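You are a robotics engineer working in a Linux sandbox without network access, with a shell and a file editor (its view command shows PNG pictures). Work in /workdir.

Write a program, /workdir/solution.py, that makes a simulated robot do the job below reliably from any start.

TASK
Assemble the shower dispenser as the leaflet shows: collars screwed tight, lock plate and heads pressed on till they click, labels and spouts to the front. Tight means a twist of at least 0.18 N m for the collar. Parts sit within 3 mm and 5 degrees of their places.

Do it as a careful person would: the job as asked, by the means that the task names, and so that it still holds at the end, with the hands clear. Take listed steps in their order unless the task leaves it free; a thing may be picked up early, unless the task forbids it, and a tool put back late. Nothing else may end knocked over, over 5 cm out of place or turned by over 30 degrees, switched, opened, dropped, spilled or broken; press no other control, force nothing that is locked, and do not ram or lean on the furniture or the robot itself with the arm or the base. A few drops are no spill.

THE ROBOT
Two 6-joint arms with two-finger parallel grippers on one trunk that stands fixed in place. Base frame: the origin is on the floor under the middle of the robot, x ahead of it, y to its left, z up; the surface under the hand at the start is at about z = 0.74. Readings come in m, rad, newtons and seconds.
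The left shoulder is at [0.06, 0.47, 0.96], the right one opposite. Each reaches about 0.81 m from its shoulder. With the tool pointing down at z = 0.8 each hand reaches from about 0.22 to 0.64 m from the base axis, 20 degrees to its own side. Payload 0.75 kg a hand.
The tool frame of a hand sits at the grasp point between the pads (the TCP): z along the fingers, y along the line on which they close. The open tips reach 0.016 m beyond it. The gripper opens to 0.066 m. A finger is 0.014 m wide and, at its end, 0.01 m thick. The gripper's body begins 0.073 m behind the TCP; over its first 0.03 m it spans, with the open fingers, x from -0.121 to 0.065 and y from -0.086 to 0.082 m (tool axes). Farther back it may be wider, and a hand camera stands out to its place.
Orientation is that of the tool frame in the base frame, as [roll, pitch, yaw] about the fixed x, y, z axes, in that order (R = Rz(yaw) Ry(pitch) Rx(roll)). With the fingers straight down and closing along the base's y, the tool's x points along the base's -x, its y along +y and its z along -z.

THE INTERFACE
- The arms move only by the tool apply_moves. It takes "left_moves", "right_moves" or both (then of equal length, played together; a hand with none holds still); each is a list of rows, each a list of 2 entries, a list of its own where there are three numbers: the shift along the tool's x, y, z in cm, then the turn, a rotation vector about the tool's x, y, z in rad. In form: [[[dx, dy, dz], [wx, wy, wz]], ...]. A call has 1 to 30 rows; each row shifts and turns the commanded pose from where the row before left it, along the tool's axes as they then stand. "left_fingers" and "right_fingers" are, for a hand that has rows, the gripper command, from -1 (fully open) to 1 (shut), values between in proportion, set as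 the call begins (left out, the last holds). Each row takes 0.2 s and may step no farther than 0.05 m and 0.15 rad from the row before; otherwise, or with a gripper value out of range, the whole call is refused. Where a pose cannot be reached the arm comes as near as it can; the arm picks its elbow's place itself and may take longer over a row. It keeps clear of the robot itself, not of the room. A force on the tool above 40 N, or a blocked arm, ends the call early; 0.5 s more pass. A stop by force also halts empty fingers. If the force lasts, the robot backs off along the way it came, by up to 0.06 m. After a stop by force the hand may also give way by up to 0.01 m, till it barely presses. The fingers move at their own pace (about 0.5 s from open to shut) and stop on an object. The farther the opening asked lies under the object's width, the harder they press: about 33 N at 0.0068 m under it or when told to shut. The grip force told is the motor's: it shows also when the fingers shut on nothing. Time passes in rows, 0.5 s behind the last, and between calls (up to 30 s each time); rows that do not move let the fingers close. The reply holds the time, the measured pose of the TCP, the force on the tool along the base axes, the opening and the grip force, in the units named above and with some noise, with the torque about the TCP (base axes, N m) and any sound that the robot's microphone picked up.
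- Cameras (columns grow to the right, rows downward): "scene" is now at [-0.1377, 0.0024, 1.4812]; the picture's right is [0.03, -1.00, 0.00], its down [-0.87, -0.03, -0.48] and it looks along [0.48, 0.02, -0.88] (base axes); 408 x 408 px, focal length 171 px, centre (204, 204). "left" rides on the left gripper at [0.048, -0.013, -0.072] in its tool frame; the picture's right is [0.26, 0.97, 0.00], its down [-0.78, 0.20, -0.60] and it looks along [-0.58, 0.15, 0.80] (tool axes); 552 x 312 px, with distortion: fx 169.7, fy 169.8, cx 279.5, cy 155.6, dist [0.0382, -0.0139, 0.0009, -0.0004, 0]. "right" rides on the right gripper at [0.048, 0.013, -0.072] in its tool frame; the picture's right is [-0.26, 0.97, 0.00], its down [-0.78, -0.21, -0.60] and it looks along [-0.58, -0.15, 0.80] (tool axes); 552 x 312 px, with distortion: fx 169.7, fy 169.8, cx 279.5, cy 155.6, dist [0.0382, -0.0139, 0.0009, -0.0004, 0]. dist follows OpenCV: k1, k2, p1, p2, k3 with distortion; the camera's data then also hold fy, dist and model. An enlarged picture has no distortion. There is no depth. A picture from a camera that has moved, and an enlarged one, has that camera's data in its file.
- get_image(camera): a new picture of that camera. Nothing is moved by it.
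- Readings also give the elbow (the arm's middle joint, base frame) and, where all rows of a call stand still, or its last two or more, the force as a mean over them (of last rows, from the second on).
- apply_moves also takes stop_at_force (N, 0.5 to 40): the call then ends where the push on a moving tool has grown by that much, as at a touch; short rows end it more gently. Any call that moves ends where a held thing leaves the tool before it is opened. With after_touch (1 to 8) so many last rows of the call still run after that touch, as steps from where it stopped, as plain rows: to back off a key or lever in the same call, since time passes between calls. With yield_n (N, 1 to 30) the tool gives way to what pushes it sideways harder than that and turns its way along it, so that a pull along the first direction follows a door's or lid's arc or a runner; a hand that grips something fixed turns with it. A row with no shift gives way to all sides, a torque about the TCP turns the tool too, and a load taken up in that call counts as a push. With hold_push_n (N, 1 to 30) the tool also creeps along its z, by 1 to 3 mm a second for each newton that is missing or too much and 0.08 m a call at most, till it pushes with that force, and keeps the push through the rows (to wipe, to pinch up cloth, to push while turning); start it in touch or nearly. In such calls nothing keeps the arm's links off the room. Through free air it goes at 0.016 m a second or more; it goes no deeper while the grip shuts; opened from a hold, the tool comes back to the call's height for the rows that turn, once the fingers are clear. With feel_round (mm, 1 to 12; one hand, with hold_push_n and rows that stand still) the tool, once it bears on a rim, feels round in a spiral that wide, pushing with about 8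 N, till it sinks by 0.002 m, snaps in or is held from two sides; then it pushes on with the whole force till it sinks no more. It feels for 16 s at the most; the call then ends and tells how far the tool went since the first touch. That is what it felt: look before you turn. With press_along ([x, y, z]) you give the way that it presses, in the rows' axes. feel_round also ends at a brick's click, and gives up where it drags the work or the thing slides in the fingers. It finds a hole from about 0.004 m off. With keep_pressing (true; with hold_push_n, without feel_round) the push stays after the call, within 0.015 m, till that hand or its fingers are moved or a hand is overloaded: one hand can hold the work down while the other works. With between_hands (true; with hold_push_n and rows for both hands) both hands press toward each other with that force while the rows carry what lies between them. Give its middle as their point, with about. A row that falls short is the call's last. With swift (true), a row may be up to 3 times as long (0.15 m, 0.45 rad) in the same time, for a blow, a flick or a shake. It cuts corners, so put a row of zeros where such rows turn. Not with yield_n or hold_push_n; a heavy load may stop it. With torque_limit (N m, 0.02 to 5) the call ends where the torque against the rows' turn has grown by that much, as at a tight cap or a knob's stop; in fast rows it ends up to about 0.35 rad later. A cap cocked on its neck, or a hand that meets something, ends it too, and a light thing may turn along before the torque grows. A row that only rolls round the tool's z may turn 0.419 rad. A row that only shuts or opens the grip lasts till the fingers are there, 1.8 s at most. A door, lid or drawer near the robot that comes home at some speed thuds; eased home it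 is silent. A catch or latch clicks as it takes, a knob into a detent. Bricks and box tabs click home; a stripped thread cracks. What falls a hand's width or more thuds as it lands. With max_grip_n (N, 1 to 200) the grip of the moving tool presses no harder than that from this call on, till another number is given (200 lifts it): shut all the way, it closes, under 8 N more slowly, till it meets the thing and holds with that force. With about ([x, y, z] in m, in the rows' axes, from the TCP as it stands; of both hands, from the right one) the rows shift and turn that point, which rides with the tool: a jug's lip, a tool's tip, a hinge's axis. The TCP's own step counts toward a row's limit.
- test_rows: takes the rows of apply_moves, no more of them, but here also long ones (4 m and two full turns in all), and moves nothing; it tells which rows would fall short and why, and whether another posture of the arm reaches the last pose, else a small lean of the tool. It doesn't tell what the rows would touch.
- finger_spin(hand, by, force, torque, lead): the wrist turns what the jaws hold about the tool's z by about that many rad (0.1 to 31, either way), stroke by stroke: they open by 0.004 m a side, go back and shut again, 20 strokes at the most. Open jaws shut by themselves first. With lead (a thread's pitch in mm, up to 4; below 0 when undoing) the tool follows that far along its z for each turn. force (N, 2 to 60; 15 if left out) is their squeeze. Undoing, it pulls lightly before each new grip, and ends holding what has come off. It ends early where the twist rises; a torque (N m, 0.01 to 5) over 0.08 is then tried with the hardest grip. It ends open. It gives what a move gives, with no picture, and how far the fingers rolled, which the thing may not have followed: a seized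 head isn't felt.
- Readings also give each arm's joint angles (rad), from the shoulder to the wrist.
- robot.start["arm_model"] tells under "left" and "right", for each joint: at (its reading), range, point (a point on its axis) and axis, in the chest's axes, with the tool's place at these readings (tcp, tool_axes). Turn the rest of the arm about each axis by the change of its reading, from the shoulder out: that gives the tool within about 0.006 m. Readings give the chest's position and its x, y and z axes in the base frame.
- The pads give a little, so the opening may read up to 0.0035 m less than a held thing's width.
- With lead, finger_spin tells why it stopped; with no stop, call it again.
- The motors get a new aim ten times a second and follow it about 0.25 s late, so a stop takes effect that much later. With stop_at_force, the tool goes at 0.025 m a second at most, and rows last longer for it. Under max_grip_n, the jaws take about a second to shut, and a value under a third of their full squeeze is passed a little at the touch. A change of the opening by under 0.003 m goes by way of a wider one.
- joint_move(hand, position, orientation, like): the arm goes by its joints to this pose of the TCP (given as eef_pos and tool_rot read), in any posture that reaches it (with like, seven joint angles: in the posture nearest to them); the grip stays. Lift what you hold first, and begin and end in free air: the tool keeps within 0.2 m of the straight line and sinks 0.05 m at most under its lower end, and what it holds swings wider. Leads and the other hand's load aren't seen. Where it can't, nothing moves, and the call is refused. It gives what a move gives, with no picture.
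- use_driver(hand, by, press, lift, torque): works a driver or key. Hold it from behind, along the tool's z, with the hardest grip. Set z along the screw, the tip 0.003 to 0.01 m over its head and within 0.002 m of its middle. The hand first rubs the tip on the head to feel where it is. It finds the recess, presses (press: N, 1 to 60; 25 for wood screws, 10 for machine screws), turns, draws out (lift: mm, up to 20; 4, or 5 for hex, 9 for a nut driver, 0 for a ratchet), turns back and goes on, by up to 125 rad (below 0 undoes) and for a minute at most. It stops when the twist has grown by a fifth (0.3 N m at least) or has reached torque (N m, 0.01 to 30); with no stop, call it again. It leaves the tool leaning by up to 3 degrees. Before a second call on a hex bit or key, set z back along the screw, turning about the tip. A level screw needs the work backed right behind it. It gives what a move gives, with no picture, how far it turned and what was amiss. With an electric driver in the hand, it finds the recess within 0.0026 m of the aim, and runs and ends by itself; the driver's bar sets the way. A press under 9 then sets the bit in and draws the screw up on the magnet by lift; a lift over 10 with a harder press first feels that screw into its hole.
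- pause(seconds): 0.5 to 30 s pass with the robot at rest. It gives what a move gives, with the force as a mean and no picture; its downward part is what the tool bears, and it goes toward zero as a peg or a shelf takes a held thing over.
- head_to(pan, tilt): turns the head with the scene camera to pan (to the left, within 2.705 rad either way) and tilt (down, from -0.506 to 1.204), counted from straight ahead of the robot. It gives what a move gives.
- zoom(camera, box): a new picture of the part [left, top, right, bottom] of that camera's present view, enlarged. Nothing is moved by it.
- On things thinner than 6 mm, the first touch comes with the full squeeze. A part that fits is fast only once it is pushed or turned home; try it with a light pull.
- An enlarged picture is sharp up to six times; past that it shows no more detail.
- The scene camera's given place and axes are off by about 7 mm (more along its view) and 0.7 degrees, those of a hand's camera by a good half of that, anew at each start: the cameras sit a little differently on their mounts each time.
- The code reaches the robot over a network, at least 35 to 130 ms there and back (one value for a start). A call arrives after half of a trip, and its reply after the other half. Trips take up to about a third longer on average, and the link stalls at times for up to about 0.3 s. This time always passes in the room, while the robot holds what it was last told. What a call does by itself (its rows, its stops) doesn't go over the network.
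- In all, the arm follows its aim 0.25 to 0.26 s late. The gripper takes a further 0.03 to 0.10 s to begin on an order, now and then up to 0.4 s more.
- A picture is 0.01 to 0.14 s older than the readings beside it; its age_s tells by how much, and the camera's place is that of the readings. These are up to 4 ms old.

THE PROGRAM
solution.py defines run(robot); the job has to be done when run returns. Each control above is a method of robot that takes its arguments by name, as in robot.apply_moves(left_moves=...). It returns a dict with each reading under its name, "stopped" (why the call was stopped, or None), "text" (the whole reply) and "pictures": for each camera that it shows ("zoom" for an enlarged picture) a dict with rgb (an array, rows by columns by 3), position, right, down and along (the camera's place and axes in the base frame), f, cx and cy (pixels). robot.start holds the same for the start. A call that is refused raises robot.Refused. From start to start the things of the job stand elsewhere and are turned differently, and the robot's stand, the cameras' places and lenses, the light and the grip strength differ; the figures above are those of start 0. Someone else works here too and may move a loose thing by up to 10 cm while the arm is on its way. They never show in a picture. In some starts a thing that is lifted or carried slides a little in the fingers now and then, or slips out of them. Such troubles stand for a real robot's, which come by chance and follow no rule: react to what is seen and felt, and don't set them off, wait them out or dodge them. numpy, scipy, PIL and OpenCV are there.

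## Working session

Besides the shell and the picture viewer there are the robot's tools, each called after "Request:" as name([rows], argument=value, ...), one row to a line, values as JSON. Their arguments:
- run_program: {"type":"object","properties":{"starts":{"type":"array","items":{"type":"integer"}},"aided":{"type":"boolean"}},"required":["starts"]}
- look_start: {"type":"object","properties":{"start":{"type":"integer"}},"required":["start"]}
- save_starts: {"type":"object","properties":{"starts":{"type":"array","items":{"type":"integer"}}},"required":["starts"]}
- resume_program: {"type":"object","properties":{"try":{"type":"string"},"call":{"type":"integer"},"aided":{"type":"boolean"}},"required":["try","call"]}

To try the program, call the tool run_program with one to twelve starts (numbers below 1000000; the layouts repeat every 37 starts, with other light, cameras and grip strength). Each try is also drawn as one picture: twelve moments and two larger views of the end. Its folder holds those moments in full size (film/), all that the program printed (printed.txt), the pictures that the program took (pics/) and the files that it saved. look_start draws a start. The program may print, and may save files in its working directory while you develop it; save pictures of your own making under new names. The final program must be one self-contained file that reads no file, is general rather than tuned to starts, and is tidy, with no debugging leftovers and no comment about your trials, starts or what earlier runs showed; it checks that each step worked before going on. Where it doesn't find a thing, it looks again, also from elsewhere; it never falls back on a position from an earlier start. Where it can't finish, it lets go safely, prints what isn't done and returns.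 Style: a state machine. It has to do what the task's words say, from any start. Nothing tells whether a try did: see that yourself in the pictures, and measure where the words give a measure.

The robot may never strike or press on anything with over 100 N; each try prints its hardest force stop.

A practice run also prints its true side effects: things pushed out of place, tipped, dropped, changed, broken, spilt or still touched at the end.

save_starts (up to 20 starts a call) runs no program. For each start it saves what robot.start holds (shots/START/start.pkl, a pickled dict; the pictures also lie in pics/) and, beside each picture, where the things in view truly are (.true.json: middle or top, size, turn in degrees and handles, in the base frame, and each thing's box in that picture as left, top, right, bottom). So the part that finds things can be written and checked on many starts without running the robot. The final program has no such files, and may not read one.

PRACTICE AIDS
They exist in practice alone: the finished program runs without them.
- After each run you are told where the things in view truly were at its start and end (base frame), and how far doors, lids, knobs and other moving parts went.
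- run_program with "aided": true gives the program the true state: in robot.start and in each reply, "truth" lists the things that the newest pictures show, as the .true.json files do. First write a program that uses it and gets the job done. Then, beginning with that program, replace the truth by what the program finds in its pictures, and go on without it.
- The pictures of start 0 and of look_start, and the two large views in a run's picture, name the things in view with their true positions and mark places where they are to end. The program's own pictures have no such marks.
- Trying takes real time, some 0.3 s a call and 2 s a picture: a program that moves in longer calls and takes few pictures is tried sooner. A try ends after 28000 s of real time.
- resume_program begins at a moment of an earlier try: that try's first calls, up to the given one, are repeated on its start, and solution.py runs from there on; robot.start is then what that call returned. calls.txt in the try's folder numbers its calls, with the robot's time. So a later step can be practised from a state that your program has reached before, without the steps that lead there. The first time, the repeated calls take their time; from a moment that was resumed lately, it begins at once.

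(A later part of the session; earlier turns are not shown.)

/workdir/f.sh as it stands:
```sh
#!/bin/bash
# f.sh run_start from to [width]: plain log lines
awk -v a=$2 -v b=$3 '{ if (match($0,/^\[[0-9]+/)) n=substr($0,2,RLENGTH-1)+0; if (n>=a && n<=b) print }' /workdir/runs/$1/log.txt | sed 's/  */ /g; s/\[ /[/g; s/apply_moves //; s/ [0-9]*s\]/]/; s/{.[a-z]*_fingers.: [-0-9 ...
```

Request:
run_program(starts=[14,1,4,5], aided=true)

```text
start 14: the program ran to its end; ended at 506 s after 458 calls; force stops 0; side effects: shower lock is still touched; picture: runs/030_start14/film.png
truly, at the start (base frame, m): shampoo bottle middle [0.525, 0.389, 0.803], turned 111.0 degrees; conditioner bottle middle [0.551, 0.268, 0.803], turned -147.0 degrees; body wash bottle middle [0.368, 0.465, 0.803], turned 118.0 degrees; pump middle [0.615, 0.27, 0.816], turned -90.0 degrees; collar middle [0.44, -0.105, 0.758], turned -90.0 degrees; pump head middle [0.591, -0.125, 0.772], turned -90.0 degrees; collar middle [0.44, -0.165, 0.758], turned -90.0 degrees; pump head middle [0.591, -0.185, 0.772], turned -90.0 degrees; collar middle [0.44, -0.225, 0.758], turned -90.0 degrees; pump head middle [0.591, -0.245, 0.772], turned -90.0 degrees; lock plate middle [0.61, 0.06, 0.766], turned -90.0 degrees; dispenser bracket middle [0.445, 0.09, 0.806], turned -90.0 degrees; dispenser parts board middle [0.515, 0.09, 0.792], turned -90.0 degrees; yellow cloth middle [0.519, 0.615, 0.746]
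truly, at the end (base frame, m): shampoo bottle middle [0.525, 0.389, 0.803], turned 111.0 degrees; pump middle [0.446, 0.025, 0.836], turned -91.0 degrees; conditioner bottle middle [0.551, 0.268, 0.803], turned -147.0 degrees; pump middle [0.615, 0.33, 0.816], turned -90.0 degrees; body wash bottle middle [0.446, 0.025, 0.811], turned -90.0 degrees; pump middle [0.615, 0.27, 0.816], turned -90.0 degrees; collar middle [0.44, -0.105, 0.758], turned -90.0 degrees; pump head middle [0.591, -0.125, 0.772], turned -90.0 degrees; collar middle [0.44, -0.165, 0.758], turned -90.0 degrees; pump head middle [0.591, -0.185, 0.772], turned -90.0 degrees; collar middle [0.446, 0.025, 0.862], turned 154.0 degrees; pump head middle [0.591, -0.245, 0.772], turned -90.0 degrees; lock plate middle [0.226, 0.584, 1.121], turned 19.0 degrees
Trouble: the left camera does not show the board and the bracket where they were.
Trouble: the left camera does not show the board and the bracket where they were.
Trouble: the left camera does not show the board and the bracket where they were.
Trouble: no spot to set the plate down.
Trouble: no spot to set the plate down.
Trouble: no spot to set the plate down.
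Trouble: no spot to set the plate down.
Trouble: no spot to set the plate down.
Trouble: no spot to set the plate down.
Trouble: no spot to set the plate down.
Trouble: no spot to set the plate down.
Trouble: no spot to set the plate down.
Not done: lock plate, head on the pump in the orange bottle.

start 1: the program ran to its end; ended at 599 s after 474 calls; force stops 0; side effects: none; picture: runs/030_start1/film.png
truly, at the start (base frame, m): shampoo bottle middle [0.329, 0.112, 0.803], turned 126.0 degrees; pump middle [0.515, 0.24, 0.816], turned -90.0 degrees; conditioner bottle middle [0.44, 0.076, 0.803], turned 80.0 degrees; pump middle [0.515, 0.18, 0.816], turned -90.0 degrees; body wash bottle middle [0.267, 0.232, 0.803], turned 12.0 degrees; pump middle [0.515, 0.12, 0.816], turned -90.0 degrees; collar middle [0.34, -0.255, 0.758], turned -90.0 degrees; pump head middle [0.491, -0.275, 0.772], turned -90.0 degrees; collar middle [0.327, -0.317, 0.758], turned 38.0 degrees; pump head middle [0.491, -0.335, 0.772], turned -90.0 degrees; collar middle [0.34, -0.375, 0.758], turned -90.0 degrees; pump head middle [0.491, -0.395, 0.772], turned -90.0 degrees; lock plate middle [0.51, -0.09, 0.766], turned -90.0 degrees; dispenser bracket middle [0.345, -0.06, 0.806], turned -90.0 degrees; dispenser parts board middle [0.415, -0.06, 0.792], turned -90.0 degrees
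truly, at the end (base frame, m): shampoo bottle middle [0.329, 0.112, 0.803], turned 126.0 degrees; pump middle [0.346, -0.061, 0.836], turned -31.0 degrees; conditioner bottle middle [0.345, -0.061, 0.811], turned -90.0 degrees; pump middle [0.515, 0.18, 0.816], turned -90.0 degrees; body wash bottle middle [0.267, 0.232, 0.803], turned 12.0 degrees; pump middle [0.515, 0.12, 0.816], turned -90.0 degrees; collar middle [0.345, -0.061, 0.862], turned 50.0 degrees; pump head middle [0.332, -0.06, 0.896], turned -92.0 degrees; collar middle [0.327, -0.317, 0.758], turned 38.0 degrees; pump head middle [0.491, -0.335, 0.772], turned -90.0 degrees; collar middle [0.34, -0.375, 0.758], turned -90.0 degrees; pump head middle [0.491, -0.395, 0.772], turned -90.0 degrees; lock plate middle [0.346, -0.06, 0.854], turned -90.0 degrees; yellow cloth middle [0.419, 0.465, 0.746]
The dispenser is assembled.

start 4: the program ran to its end; ended at 717 s after 557 calls; force stops 0; side effects: none; picture: runs/030_start4/film.png
truly, at the start (base frame, m): shampoo bottle middle [0.37, 0.267, 0.803], turned 155.0 degrees; pump middle [0.465, 0.39, 0.816], turned -90.0 degrees; conditioner bottle middle [0.408, 0.424, 0.803], turned 109.0 degrees; pump middle [0.465, 0.33, 0.816], turned -90.0 degrees; body wash bottle middle [0.265, 0.452, 0.803], turned -136.0 degrees; pump middle [0.465, 0.27, 0.816], turned -90.0 degrees; collar middle [0.31, -0.102, 0.758], turned 122.0 degrees; pump head middle [0.441, -0.125, 0.772], turned -90.0 degrees; collar middle [0.29, -0.165, 0.758], turned -90.0 degrees; pump head middle [0.441, -0.185, 0.772], turned -90.0 degrees; collar middle [0.29, -0.225, 0.758], turned -90.0 degrees; pump head middle [0.441, -0.245, 0.772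], turned -90.0 degrees; lock plate middle [0.46, 0.06, 0.766], turned -90.0 degrees; dispenser bracket middle [0.295, 0.09, 0.806], turned -90.0 degrees; dispenser parts board middle [0.365, 0.09, 0.792], turned -90.0 degrees; leaflet middle [0.675, 0.138, 0.873], turned -83.0 degrees
truly, at the end (base frame, m): shampoo bottle middle [0.37, 0.267, 0.803], turned 155.0 degrees; pump middle [0.465, 0.39, 0.816], turned -90.0 degrees; conditioner bottle middle [0.295, 0.089, 0.811], turned -90.0 degrees; pump middle [0.465, 0.33, 0.816], turned -90.0 degrees; body wash bottle middle [0.265, 0.452, 0.803], turned -136.0 degrees; pump middle [0.296, 0.089, 0.836], turned -31.0 degrees; collar middle [0.31, -0.102, 0.758], turned 122.0 degrees; pump head middle [0.441, -0.125, 0.772], turned -90.0 degrees; collar middle [0.295, 0.089, 0.862], turned -23.0 degrees; pump head middle [0.282, 0.09, 0.896], turned -91.0 degrees; collar middle [0.29, -0.225, 0.758], turned -90.0 degrees; pump head middle [0.441, -0.245, 0.772], turned -90.0 degrees; lock plate middle [0.295, 0.089, 0.854], turned 90.0 degrees; yellow cloth middle [0.369, 0.615, 0.746]
The dispenser is assembled.

start 5: the program ran to its end; ended at 679 s after 562 calls; force stops 0; side effects: none; picture: runs/030_start5/film.png
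truly, at the start (base frame, m): shampoo bottle middle [0.334, 0.243, 0.803], turned 171.0 degrees; pump middle [0.565, 0.34, 0.816], turned -90.0 degrees; conditioner bottle middle [0.48, 0.335, 0.803], turned 137.0 degrees; pump middle [0.565, 0.28, 0.816], turned -90.0 degrees; body wash bottle middle [0.349, 0.391, 0.803], turned -69.0 degrees; pump middle [0.565, 0.22, 0.816], turned -90.0 degrees; collar middle [0.375, -0.163, 0.758], turned -63.0 degrees; pump head middle [0.541, -0.175, 0.772], turned -90.0 degrees; collar middle [0.394, -0.225, 0.758], turned -100.0 degrees; pump head middle [0.541, -0.235, 0.772], turned -90.0 degrees; collar middle [0.39, -0.275, 0.758], turned -90.0 degrees; pump head middle [0.541, -0.295, 0.772], turned -90.0 degrees; lock plate middle [0.56, 0.01, 0.766], turned -90.0 degrees; dispenser bracket middle [0.395, 0.04, 0.806], turned -90.0 degrees; dispenser parts board middle [0.465, 0.04, 0.792], turned -90.0 degrees
truly, at the end (base frame, m): shampoo bottle middle [0.334, 0.243, 0.803], turned 171.0 degrees; pump middle [0.395, 0.039, 0.836], turned -60.0 degrees; conditioner bottle middle [0.396, 0.039, 0.811], turned -90.0 degrees; body wash bottle middle [0.349, 0.391, 0.803], turned -69.0 degrees; collar middle [0.396, 0.039, 0.862], turned 49.0 degrees; pump head middle [0.381, 0.039, 0.896], turned -89.0 degrees; collar middle [0.394, -0.225, 0.758], turned -100.0 degrees; pump head middle [0.541, -0.235, 0.772], turned -90.0 degrees; collar middle [0.39, -0.275, 0.758], turned -90.0 degrees; pump head middle [0.541, -0.295, 0.772], turned -90.0 degrees; lock plate middle [0.396, 0.039, 0.854], turned -90.0 degrees
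The dispenser is assembled.
```

```bash
cd /workdir; for s in 1 4 5; do echo == $s; ./f.sh 030_start$s 0 999 200 | sed -n '/STATE put_in head/,$p' | awk '/TWIST|GAUGE|HELD|RELEASED|PRESSED/{ if ($2=="HELD"||$2=="RELEASED"||$2=="PRESSED") print $2, last; else {printf "%s %s %s %s ", $2,$3,$4,$5; if ($2=="TWIST") print ""; g=($2=="GAUGE")} } /LOOK/{n=$3} / head cr/{ last=n" "$0; sub(/\[[0-9]*\] head/,"",last); sub(/ err.*/,"",last); if (g) {print last; g=0} }'; done
```

```text
== 1
GAUGE a 130  46  cr 0.75 c[-12. -0.6 147. ] yaw -1.5 lean 0.6 TRUE c[-12. 0. 147.] yaw -1.0 tilt 2
GAUGE a 230  47  cr 0.71 c[-12.5 0.2 147. ] yaw -0.4 lean 0.6 TRUE c[-12. 0. 147.] yaw -1.0 tilt 2
TWIST b 0 -7 
HELD 50  cr 0.65 c[-13.6 -0.1 147. ] yaw -0.8 lean 0.8 TRUE c[-14. 1. 145.] yaw -1.0 tilt 7
RELEASED 51  cr 0.76 c[-13.2 -0.5 147. ] yaw -1.1 lean 0.7 TRUE c[-13. 0. 145.] yaw -1.0 tilt 6
GAUGE b 50  52  cr 0.62 c[-13.1 -0.7 145.5] yaw -2.2 lean 3.3 TRUE c[-13. 0. 145.] yaw -1.0 tilt 6
GAUGE b 130  53  cr 0.70 c[-12.7 0.3 145.8] yaw -2.4 lean 4.0 TRUE c[-13. 0. 145.] yaw -1.0 tilt 6
GAUGE b 230  54  cr 0.73 c[-13.2 -0.4 145.8] yaw -0.3 lean 4.5 TRUE c[-13. 0. 145.] yaw -1.0 tilt 6
TWIST c 0 7 
HELD 57  cr 0.53 c[-13.3 -0.7 145.4] yaw -0.5 lean 3.7 TRUE c[-13. 0. 147.] yaw -1.0 tilt 1
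RELEASED 58  cr 0.70 c[-12.9 -0.5 145.3] yaw -0.7 lean 3.8 TRUE c[-13. 1. 147.] yaw -1.0 tilt 1
TWIST d 7 0 
HELD 61  cr 0.72 c[-12.8 -2. 146.6] yaw -0.2 lean 1.8 TRUE c[-13. 0. 147.] yaw -1.0 tilt 8
RELEASED 62  cr 0.73 c[-13.6 -1.4 146.1] yaw -0.9 lean 1.8 TRUE c[-13. 0. 146.] yaw -1.0 tilt 7
GAUGE d 130  63  cr 0.34 c[-12.8 0.1 145.8] yaw -2.0 lean 2.5 TRUE c[-13. 0. 146.] yaw -1.0 tilt 7
GAUGE d 230  64  cr 0.55 c[-12.6 0.7 146.4] yaw -1.1 lean 1.7 TRUE c[-13. 0. 146.] yaw -1.0 tilt 7
GAUGE d 180  65  cr 0.58 c[-13.1 -0.7 146.6] yaw -0.9 lean 2.3 TRUE c[-13. 0. 146.] yaw -1.0 tilt 7
TWIST e 0 0 
HELD 68  cr 0.66 c[-12.8 -1.5 146.7] yaw -0.1 lean 1.9 TRUE c[-13. 0. 146.] yaw -1.0 tilt 7
RELEASED 69  cr 0.75 c[-13.2 -1.3 146.4] yaw -0.8 lean 1.9 TRUE c[-13. 0. 146.] yaw -1.0 tilt 6
TWIST f 0 7 
HELD 72  cr 0.53 c[-11.3 -2.2 146.7] yaw -2.9 lean 0.5 TRUE c[-11. -2. 148.] yaw -2.0 tilt 10
RELEASED 73  cr 0.60 c[-11.8 -2.1 146.6] yaw -1.8 lean 0.4 TRUE c[-12. 0. 148.] yaw -2.0 tilt 7
GAUGE f 130  74  cr 0.36 c[-11.6 -1.1 146.5] yaw -2.3 lean 0.6 TRUE c[-12. 0. 148.] yaw -2.0 tilt 7
GAUGE f 230  75  cr 0.24 c[-12.6 -1. 146.7] yaw 0.6 lean 0.4 TRUE c[-12. 0. 148.] yaw -2.0 tilt 7
PRESSED 78  cr 0.75 c[-13.3 -0.6 145.3] yaw -1.7 lean 0.7 TRUE c[-13. 0. 146.] yaw -2.0 tilt 0
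== 4
GAUGE a 130  54  cr 0.82 c[-12.7 -1.1 146. ] yaw -0.1 lean 1.6 TRUE c[-13. -1. 146.] yaw 0.0 tilt 4
GAUGE a 230  55  cr 0.84 c[-13.4 -0.6 146.3] yaw 0.5 lean 1.9 TRUE c[-13. -1. 146.] yaw 0.0 tilt 4
TWIST b 0 -7 
HELD 58  cr 0.72 c[-13.9 -2.2 146.1] yaw -0.0 lean 1.5 TRUE c[-13. -2. 145.] yaw 0.0 tilt 7
RELEASED 59  cr 0.51 c[-13.1 -0.6 146.5] yaw 2.0 lean 0.6 TRUE c[-13. 0. 145.] yaw 0.0 tilt 5
GAUGE b 50  60  cr 0.50 c[-13.2 -0.2 145.8] yaw -0.1 lean 1.2 TRUE c[-13. 0. 145.] yaw 0.0 tilt 5
GAUGE b 130  61  cr 0.70 c[-13.1 1.2 145.7] yaw -0.8 lean 3.0 TRUE c[-13. 0. 145.] yaw 0.0 tilt 5
GAUGE b 230  62  cr 0.76 c[-13.2 -0. 146. ] yaw 1.0 lean 3.3 TRUE c[-13. 0. 145.] yaw 0.0 tilt 5
TWIST c 0 7 
HELD 65  cr 0.74 c[-13.3 -0.2 146.1] yaw 0.6 lean 2.4 TRUE c[-13. -1. 147.] yaw 0.0 tilt 2
RELEASED 66  cr 0.81 c[-13.4 0. 146.4] yaw 0.5 lean 1.8 TRUE c[-13. 0. 147.] yaw 0.0 tilt 2
TWIST d 7 0 
HELD 69  cr 0.60 c[-13.2 -1.3 147. ] yaw 1.9 lean 1.0 TRUE c[-13. -2. 146.] yaw 0.0 tilt 8
RELEASED 70  cr 0.74 c[-13.9 -1.1 146.3] yaw 0.5 lean 1.2 TRUE c[-13. -1. 146.] yaw 0.0 tilt 6
GAUGE d 130  71  cr 0.69 c[-12.7 -1.8 146.2] yaw 1.5 lean 1.7 TRUE c[-13. -1. 146.] yaw 0.0 tilt 6
GAUGE d 230  72  cr 0.71 c[-13. -0.8 146.6] yaw 1.0 lean 2.6 TRUE c[-13. -1. 146.] yaw 0.0 tilt 6
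GAUGE d 180  73  cr 0.63 c[-13.2 -1.1 146.5] yaw 1.1 lean 2.9 TRUE c[-13. -1. 146.] yaw 0.0 tilt 6
TWIST e 0 0 
HELD 76  cr 0.67 c[-13.4 -1.7 146.7] yaw 1.1 lean 2.2 TRUE c[-13. -2. 147.] yaw 0.0 tilt 5
RELEASED 77  cr 0.83 c[-13.7 -1.2 146.2] yaw 0.3 lean 2.2 TRUE c[-13. -1. 146.] yaw 0.0 tilt 5
TWIST f 0 7 
HELD 80  cr 0.67 c[-13. -1. 146.2] yaw 0.7 lean 1.7 TRUE c[-13. -1. 148.] yaw -1.0 tilt 9
RELEASED 81  cr 0.65 c[-13. -1.1 146.2] yaw 2.0 lean 1.3 TRUE c[-13. -1. 148.] yaw -1.0 tilt 6
GAUGE f 130  82  cr 0.42 c[-12.2 -1. 146.2] yaw -0.1 lean 1.5 TRUE c[-13. -1. 148.] yaw -1.0 tilt 6
GAUGE f 230  83  cr 0.41 c[-12.7 -0.2 146.6] yaw 1.2 lean 2.2 TRUE c[-13. -1. 148.] yaw -1.0 tilt 6
PRESSED 86  cr 0.64 c[-12. 0.5 143.6] yaw -0.7 lean 2.2 TRUE c[-13. 0. 146.] yaw -1.0 tilt 0
== 5
GAUGE a 130  52  cr 0.81 c[-14.2 -1.1 145.9] yaw 0.5 lean 0.7 TRUE c[-14. -1. 146.] yaw 0.0 tilt 1
GAUGE a 230  53  cr 0.81 c[-14. 0.5 145.8] yaw 0.0 lean 0.9 TRUE c[-14. -1. 146.] yaw 0.0 tilt 1
TWIST b 0 -7 
HELD 56  cr 0.71 c[-15.7 -1.2 146. ] yaw 0.6 lean 1.2 TRUE c[-15. -2. 145.] yaw 0.0 tilt 6
RELEASED 57  cr 0.80 c[-14.4 -0.1 145.6] yaw 0.7 lean 1.3 TRUE c[-14. -1. 145.] yaw 1.0 tilt 5
GAUGE b 50  58  cr 0.77 c[-15.1 -1.5 144.5] yaw 0.5 lean 3.9 TRUE c[-14. -1. 145.] yaw 1.0 tilt 5
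GAUGE b 130  59  cr 0.79 c[-14. -0. 145.3] yaw -0.5 lean 3.7 TRUE c[-14. -1. 145.] yaw 1.0 tilt 5
GAUGE b 230  60  cr 0.81 c[-13.8 -0.5 145.3] yaw 1.7 lean 4.0 TRUE c[-14. -1. 145.] yaw 1.0 tilt 5
TWIST c 0 7 
HELD 63  cr 0.63 c[-13.1 -1.2 145.1] yaw 1.4 lean 3.7 TRUE c[-13. -1. 147.] yaw 0.0 tilt 2
RELEASED 64  cr 0.71 c[-12.9 -1. 145.2] yaw 1.1 lean 3.7 TRUE c[-13. -1. 147.] yaw 0.0 tilt 2
TWIST d 7 0 
HELD 67  cr 0.51 c[-12.9 -2.9 147.6] yaw 1.4 lean 1.0 TRUE c[-13. -3. 147.] yaw 1.0 tilt 8
RELEASED 68  cr 0.69 c[-13.5 -1.9 147.1] yaw 1.5 lean 0.9 TRUE c[-13. -1. 146.] yaw 1.0 tilt 6
GAUGE d 130  69  cr 0.60 c[-12.7 -1.8 146.3] yaw 2.3 lean 1.1 TRUE c[-13. -1. 146.] yaw 1.0 tilt 6
GAUGE d 230  70  cr 0.57 c[-13.1 -1. 146.7] yaw 1.9 lean 1.6 TRUE c[-13. -1. 146.] yaw 1.0 tilt 6
GAUGE d 180  71  cr 0.49 c[-13.9 -1.1 146.7] yaw 1.0 lean 2.2 TRUE c[-13. -1. 146.] yaw 1.0 tilt 6
TWIST e 0 0 
HELD 74  cr 0.70 c[-13.1 -1.7 145.9] yaw 0.1 lean 1.7 TRUE c[-13. -2. 147.] yaw 1.0 tilt 6
RELEASED 75  cr 0.75 c[-12.9 -1. 145.6] yaw 0.7 lean 1.5 TRUE c[-13. -1. 146.] yaw 1.0 tilt 6
TWIST f 0 7 
HELD 78  cr 0.31 c[-12.1 -2.1 145.9] yaw 1.0 lean 1.7 TRUE c[-11. -1. 149.] yaw 0.0 tilt 10
RELEASED 79  cr 0.69 c[-13.4 -0.9 146.1] yaw 1.1 lean 1.4 TRUE c[-13. 0. 148.] yaw 0.0 tilt 7
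GAUGE f 130  80  cr 0.30 c[-12.4 -0.9 146.2] yaw 0.8 lean 2.6 TRUE c[-13. 0. 148.] yaw 0.0 tilt 7
GAUGE f 230  81  cr 0.34 c[-13.1 0.1 146.4] yaw 2.2 lean 2.1 TRUE c[-13. 0. 148.] yaw 0.0 tilt 7
PRESSED 84  cr 0.85 c[-14.1 0. 145.5] yaw 0.0 lean 1.5 TRUE c[-14. -1. 146.] yaw 1.0 tilt 1
```

```bash
cd /workdir; ./f.sh 030_start14 0 999 220 | sed -n '/MOVE.*plate/,$p' | grep -v "^\[[0-9]*\] [lr] [0-9]* F" | head -50
```

```text
[294] MOVE cost 6.38 left plate lock plate from [164. 7.2 23.6] z [0.1 -0.6 -0.8] x [0.1 0.8 -0.6] to [-1. 37. 110.8] z [0.1 -0.6 -0.8] x [0.1 0.8 -0.6] w 46.0
[296] arrived left [1.9 5.3 -0.8 0.5 -0.2 0.1]
[298] LOOK 40 left tool [156.8 28.3 61.6] moved [0.5 0.5 0.9 0.2 -0.5 -0.1] board 0.70 193 br [-0.3 -0.3 -0.1]
[298] plate cr 0.70 c[164.9 -29.8 16.6] yaw 0.0 lean 0.4 TRUE c[165. -30. 16.] yaw 0.0 tilt 0 err [-0.1 0.2 0.6] 
[300] settle True [1.1 5. -1.3 0.7 0.2 0.4] -> [0.9 0.2 -0.7 -0.2 -0.2 0.5]
[301] glide True [4.9 -17.6 -25.7 -0.2 -0.2 0.5] -> [0.8 -0.5 4.6 -0.1 -0.3 -0.5]
[303] LOOK 41 left tool [161.8 16.6 31. ] moved [0.6 0.7 0.3 -0. 0. -0.1] board 0.48 141 br [-0.6 -0.3 -0.1]
[303] plate cr 0.61 c[164.9 -29.7 16.8] yaw 0.0 lean 0.3 TRUE c[165. -30. 16.] yaw 0.0 tilt 0 err [-0.1 0.3 0.8] 
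[306] settle True [0.1 -1. 4.5 -0.1 -0.3 -0.4] -> [0.3 -0.5 -0.3 -0.2 -0.2 -0.1]
[307] glide True [2.1 -8.6 -11.6 -0.2 -0.2 -0.1] -> [-1.5 -2.1 0.3 0.1 0. 0. ]
[308] settle True [-1.5 -2.1 0.3 0.1 0. 0. ] -> [-0.3 -0.3 0.4 -0.3 0.1 -0.1]
[309] l 4 {'max_grip_n': 200, 'left_fingers': 1.0} F [-3.2 1.5 0.7] M 0.04 w 45.0 g 24 
[310] glide True [0. 0. 30. 0. 0. 0.] -> [1.8 -0.1 1.3 0.1 0.2 0. ]
[310] STATE carry plate
[312] arrived left [1.3 -3.8 -4.6 0.1 0.4 0.2]
[314] LOOK 42 left tool [-2.9 40. 174.2] moved [0.2 -0.9 -0.1 0.1 0.2 -0.2] board 0.68 109 br [-0.6 -0.3 -0.1]
[314] plate cr 0.65 c[-2.1 2.4 167.1] yaw -0.6 lean 0.6 TRUE c[-2. 3. 166.] yaw -1.0 tilt 0 err [-0.1 -0.6 1.1] inhand [-25.4 -0.6 29.3 -32.2 9.6 -46.4]
[315] settle True [1.6 -2.7 -5.7 -0. -0.6 0.6] -> [-0.8 0.7 1.7 -0.1 0.1 -0.2]
[316] glide True [-0.6 0.7 -32.4 -0.1 0.1 -0.2] -> [1. 0.5 0.2 0. -0.2 -0.2]
[318] LOOK 43 left tool [-4.5 37.8 133.8] moved [-1.8 0.9 -0.6 0.1 -0.6 -0.1] board 0.57 154 br [-0.9 -0.2 -0.2]
[318] plate cr 0.64 c[-3.2 0.3 126.6] yaw 0.1 lean 0.4 TRUE c[-1. 0. 126.] yaw 0.0 tilt 0 err [-2.2 0.3 0.6] inhand [-25.4 -0.5 29.3 -32.2 9.6 -46.4]
[326] settle False [2.3 -0.4 0.9 -0.1 0.4 -0.3] -> [1. -0.2 0.7 0.1 -0.2 -0. ]
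[328] LOOK 44 left tool [-2.9 38. 134.2] moved [0. 0.3 0.3 0. 0.1 0. ] board 0.68 151 br [-0.9 0. -0.2]
[328] plate cr 0.65 c[-1.8 0.4 127.1] yaw -0.1 lean 0.3 TRUE c[0. 0. 127.] yaw 0.0 tilt 1 err [-1.8 0.4 0.1] inhand [-25.4 -0.5 29.4 -32.2 9.5 -46.4]
[334] settle True [0.9 -0.3 0.4 0. -0.3 -0.1] -> [0.1 -0.2 -0.7 0. 0.2 0.1]
[334] STATE put_in plate
[335] glide True [0.1 -0.2 -8. 0. 0.2 0.1] -> [0.5 0.5 0.3 -0.2 -0.4 0.2]
[336] glide True [0.5 0.5 -8.1 -0.2 -0.4 0.2] -> [0.5 0.8 -1. 0.1 -0.1 0.3]
[337] glide True [0.5 0.8 -6. 0.1 -0.1 0.3] -> [0.3 1.3 -1.5 0. -0.2 0.1]
[338] glide True [0.3 1.3 -1.9 0. -0.2 0.1] -> [0.3 0.5 -0.4 0.1 -0.2 0.1]
[340] LOOK 45 left FAILED tool [-2.5 37.5 113.7] moved [-0.2 0.2 -0.2 0.1 -0. 0.1] board 0.64 169 br [-0.9 0. -0.2]
[340] plate cr 0.65 c[-1.4 -0.1 106.6] yaw -0.2 lean 0.2 TRUE c[1. 0. 106.] yaw 0.0 tilt 0 err [-2.4 -0.1 0.6] inhand [-25.4 -0.5 29.4 -32.2 9.5 -46.4]
[340] TROUBLE Trouble('the left camera does not show the board and the bracket where they were') 
[340] STATE recover plate
[341] glide True [0. 0. 30. 0. 0. 0.] -> [1. -0.1 0.3 -0.1 -0.4 0.1]
[341] STATE survey plate
[344] arrived left [-0.6 -1.2 1. 0.4 0.6 -0.1]
[351] SURVEY
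[351] True True green bottle cr 0.87 c[80. 299.2 54.4] yaw 21.4 lean 0.9 TRUE c[80. 299. 53.] yaw -159.0 tilt 0 err [0. 0.2 1.4] [-8. -1. 0. 0.]
[351] True True blue bottle cr 0.84 c[105.8 177.5 53.9] yaw 32.4 lean 0.3 TRUE c[106. 178. 53.] yaw -57.0 tilt 0 err [-0.2 -0.5 0.9] [-12. 0. 0. 0.]
[351] True False pump cr 0.69 c[170.9 240.5 66.1] yaw -0.0 lean 0.9 TRUE c[170. 240. 66.] yaw 0.0 tilt 0 err [0.9 0.5 0.1] 
[351] True False pump cr 0.68 c[170.7 180.1 66. ] yaw 0.0 lean 0.3 TRUE c[170. 180. 66.] yaw 0.0 tilt 0 err [0.7 0.1 -0. ] 
[351] STATE carry plate
[354] arrived left [-1.6 -1.8 -3.9 -0.4 0.7 0.2]
[356] LOOK 46 left tool [-0. 38.8 170.5] moved [0. -0.7 -2.1 -0.5 0.2 0.1] board 0.75 103 br [-0.3 -0. 0.2]
[356] plate cr 0.67 c[1.2 1.3 163.5] yaw -0.1 lean 0.3 TRUE c[3. 3. 165.] yaw 0.0 tilt 1 err [-1.8 -1.7 -1.5] inhand [-25.4 -0.6 29.3 -32.2 9.7 -46.4]
[359] settle True [-1.5 -1.2 -2.1 0.1 0.3 0.2] -> [-0.5 0.5 -0. 0.1 0. 0.1]
[360] glide True [-0.6 0.5 -34. 0.1 0. 0.1] -> [-3.2 -0.9 -1.2 0.1 0.3 0.1]
[362] LOOK 47 left tool [1.8 38.7 135.9] moved [0.1 0.2 0.1 0. 0. 0.1] board 0.61 151 br [-0.7 0.1 0.1]
[362] plate cr 0.64 c[3.2 1.1 128.8] yaw 0.3 lean 0.4 TRUE c[5. 1. 129.] yaw 0.0 tilt 0 err [-1.8 0.1 -0.2] inhand [-25.3 -0.6 29.4 -32.3 9.6 -46.3]
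```

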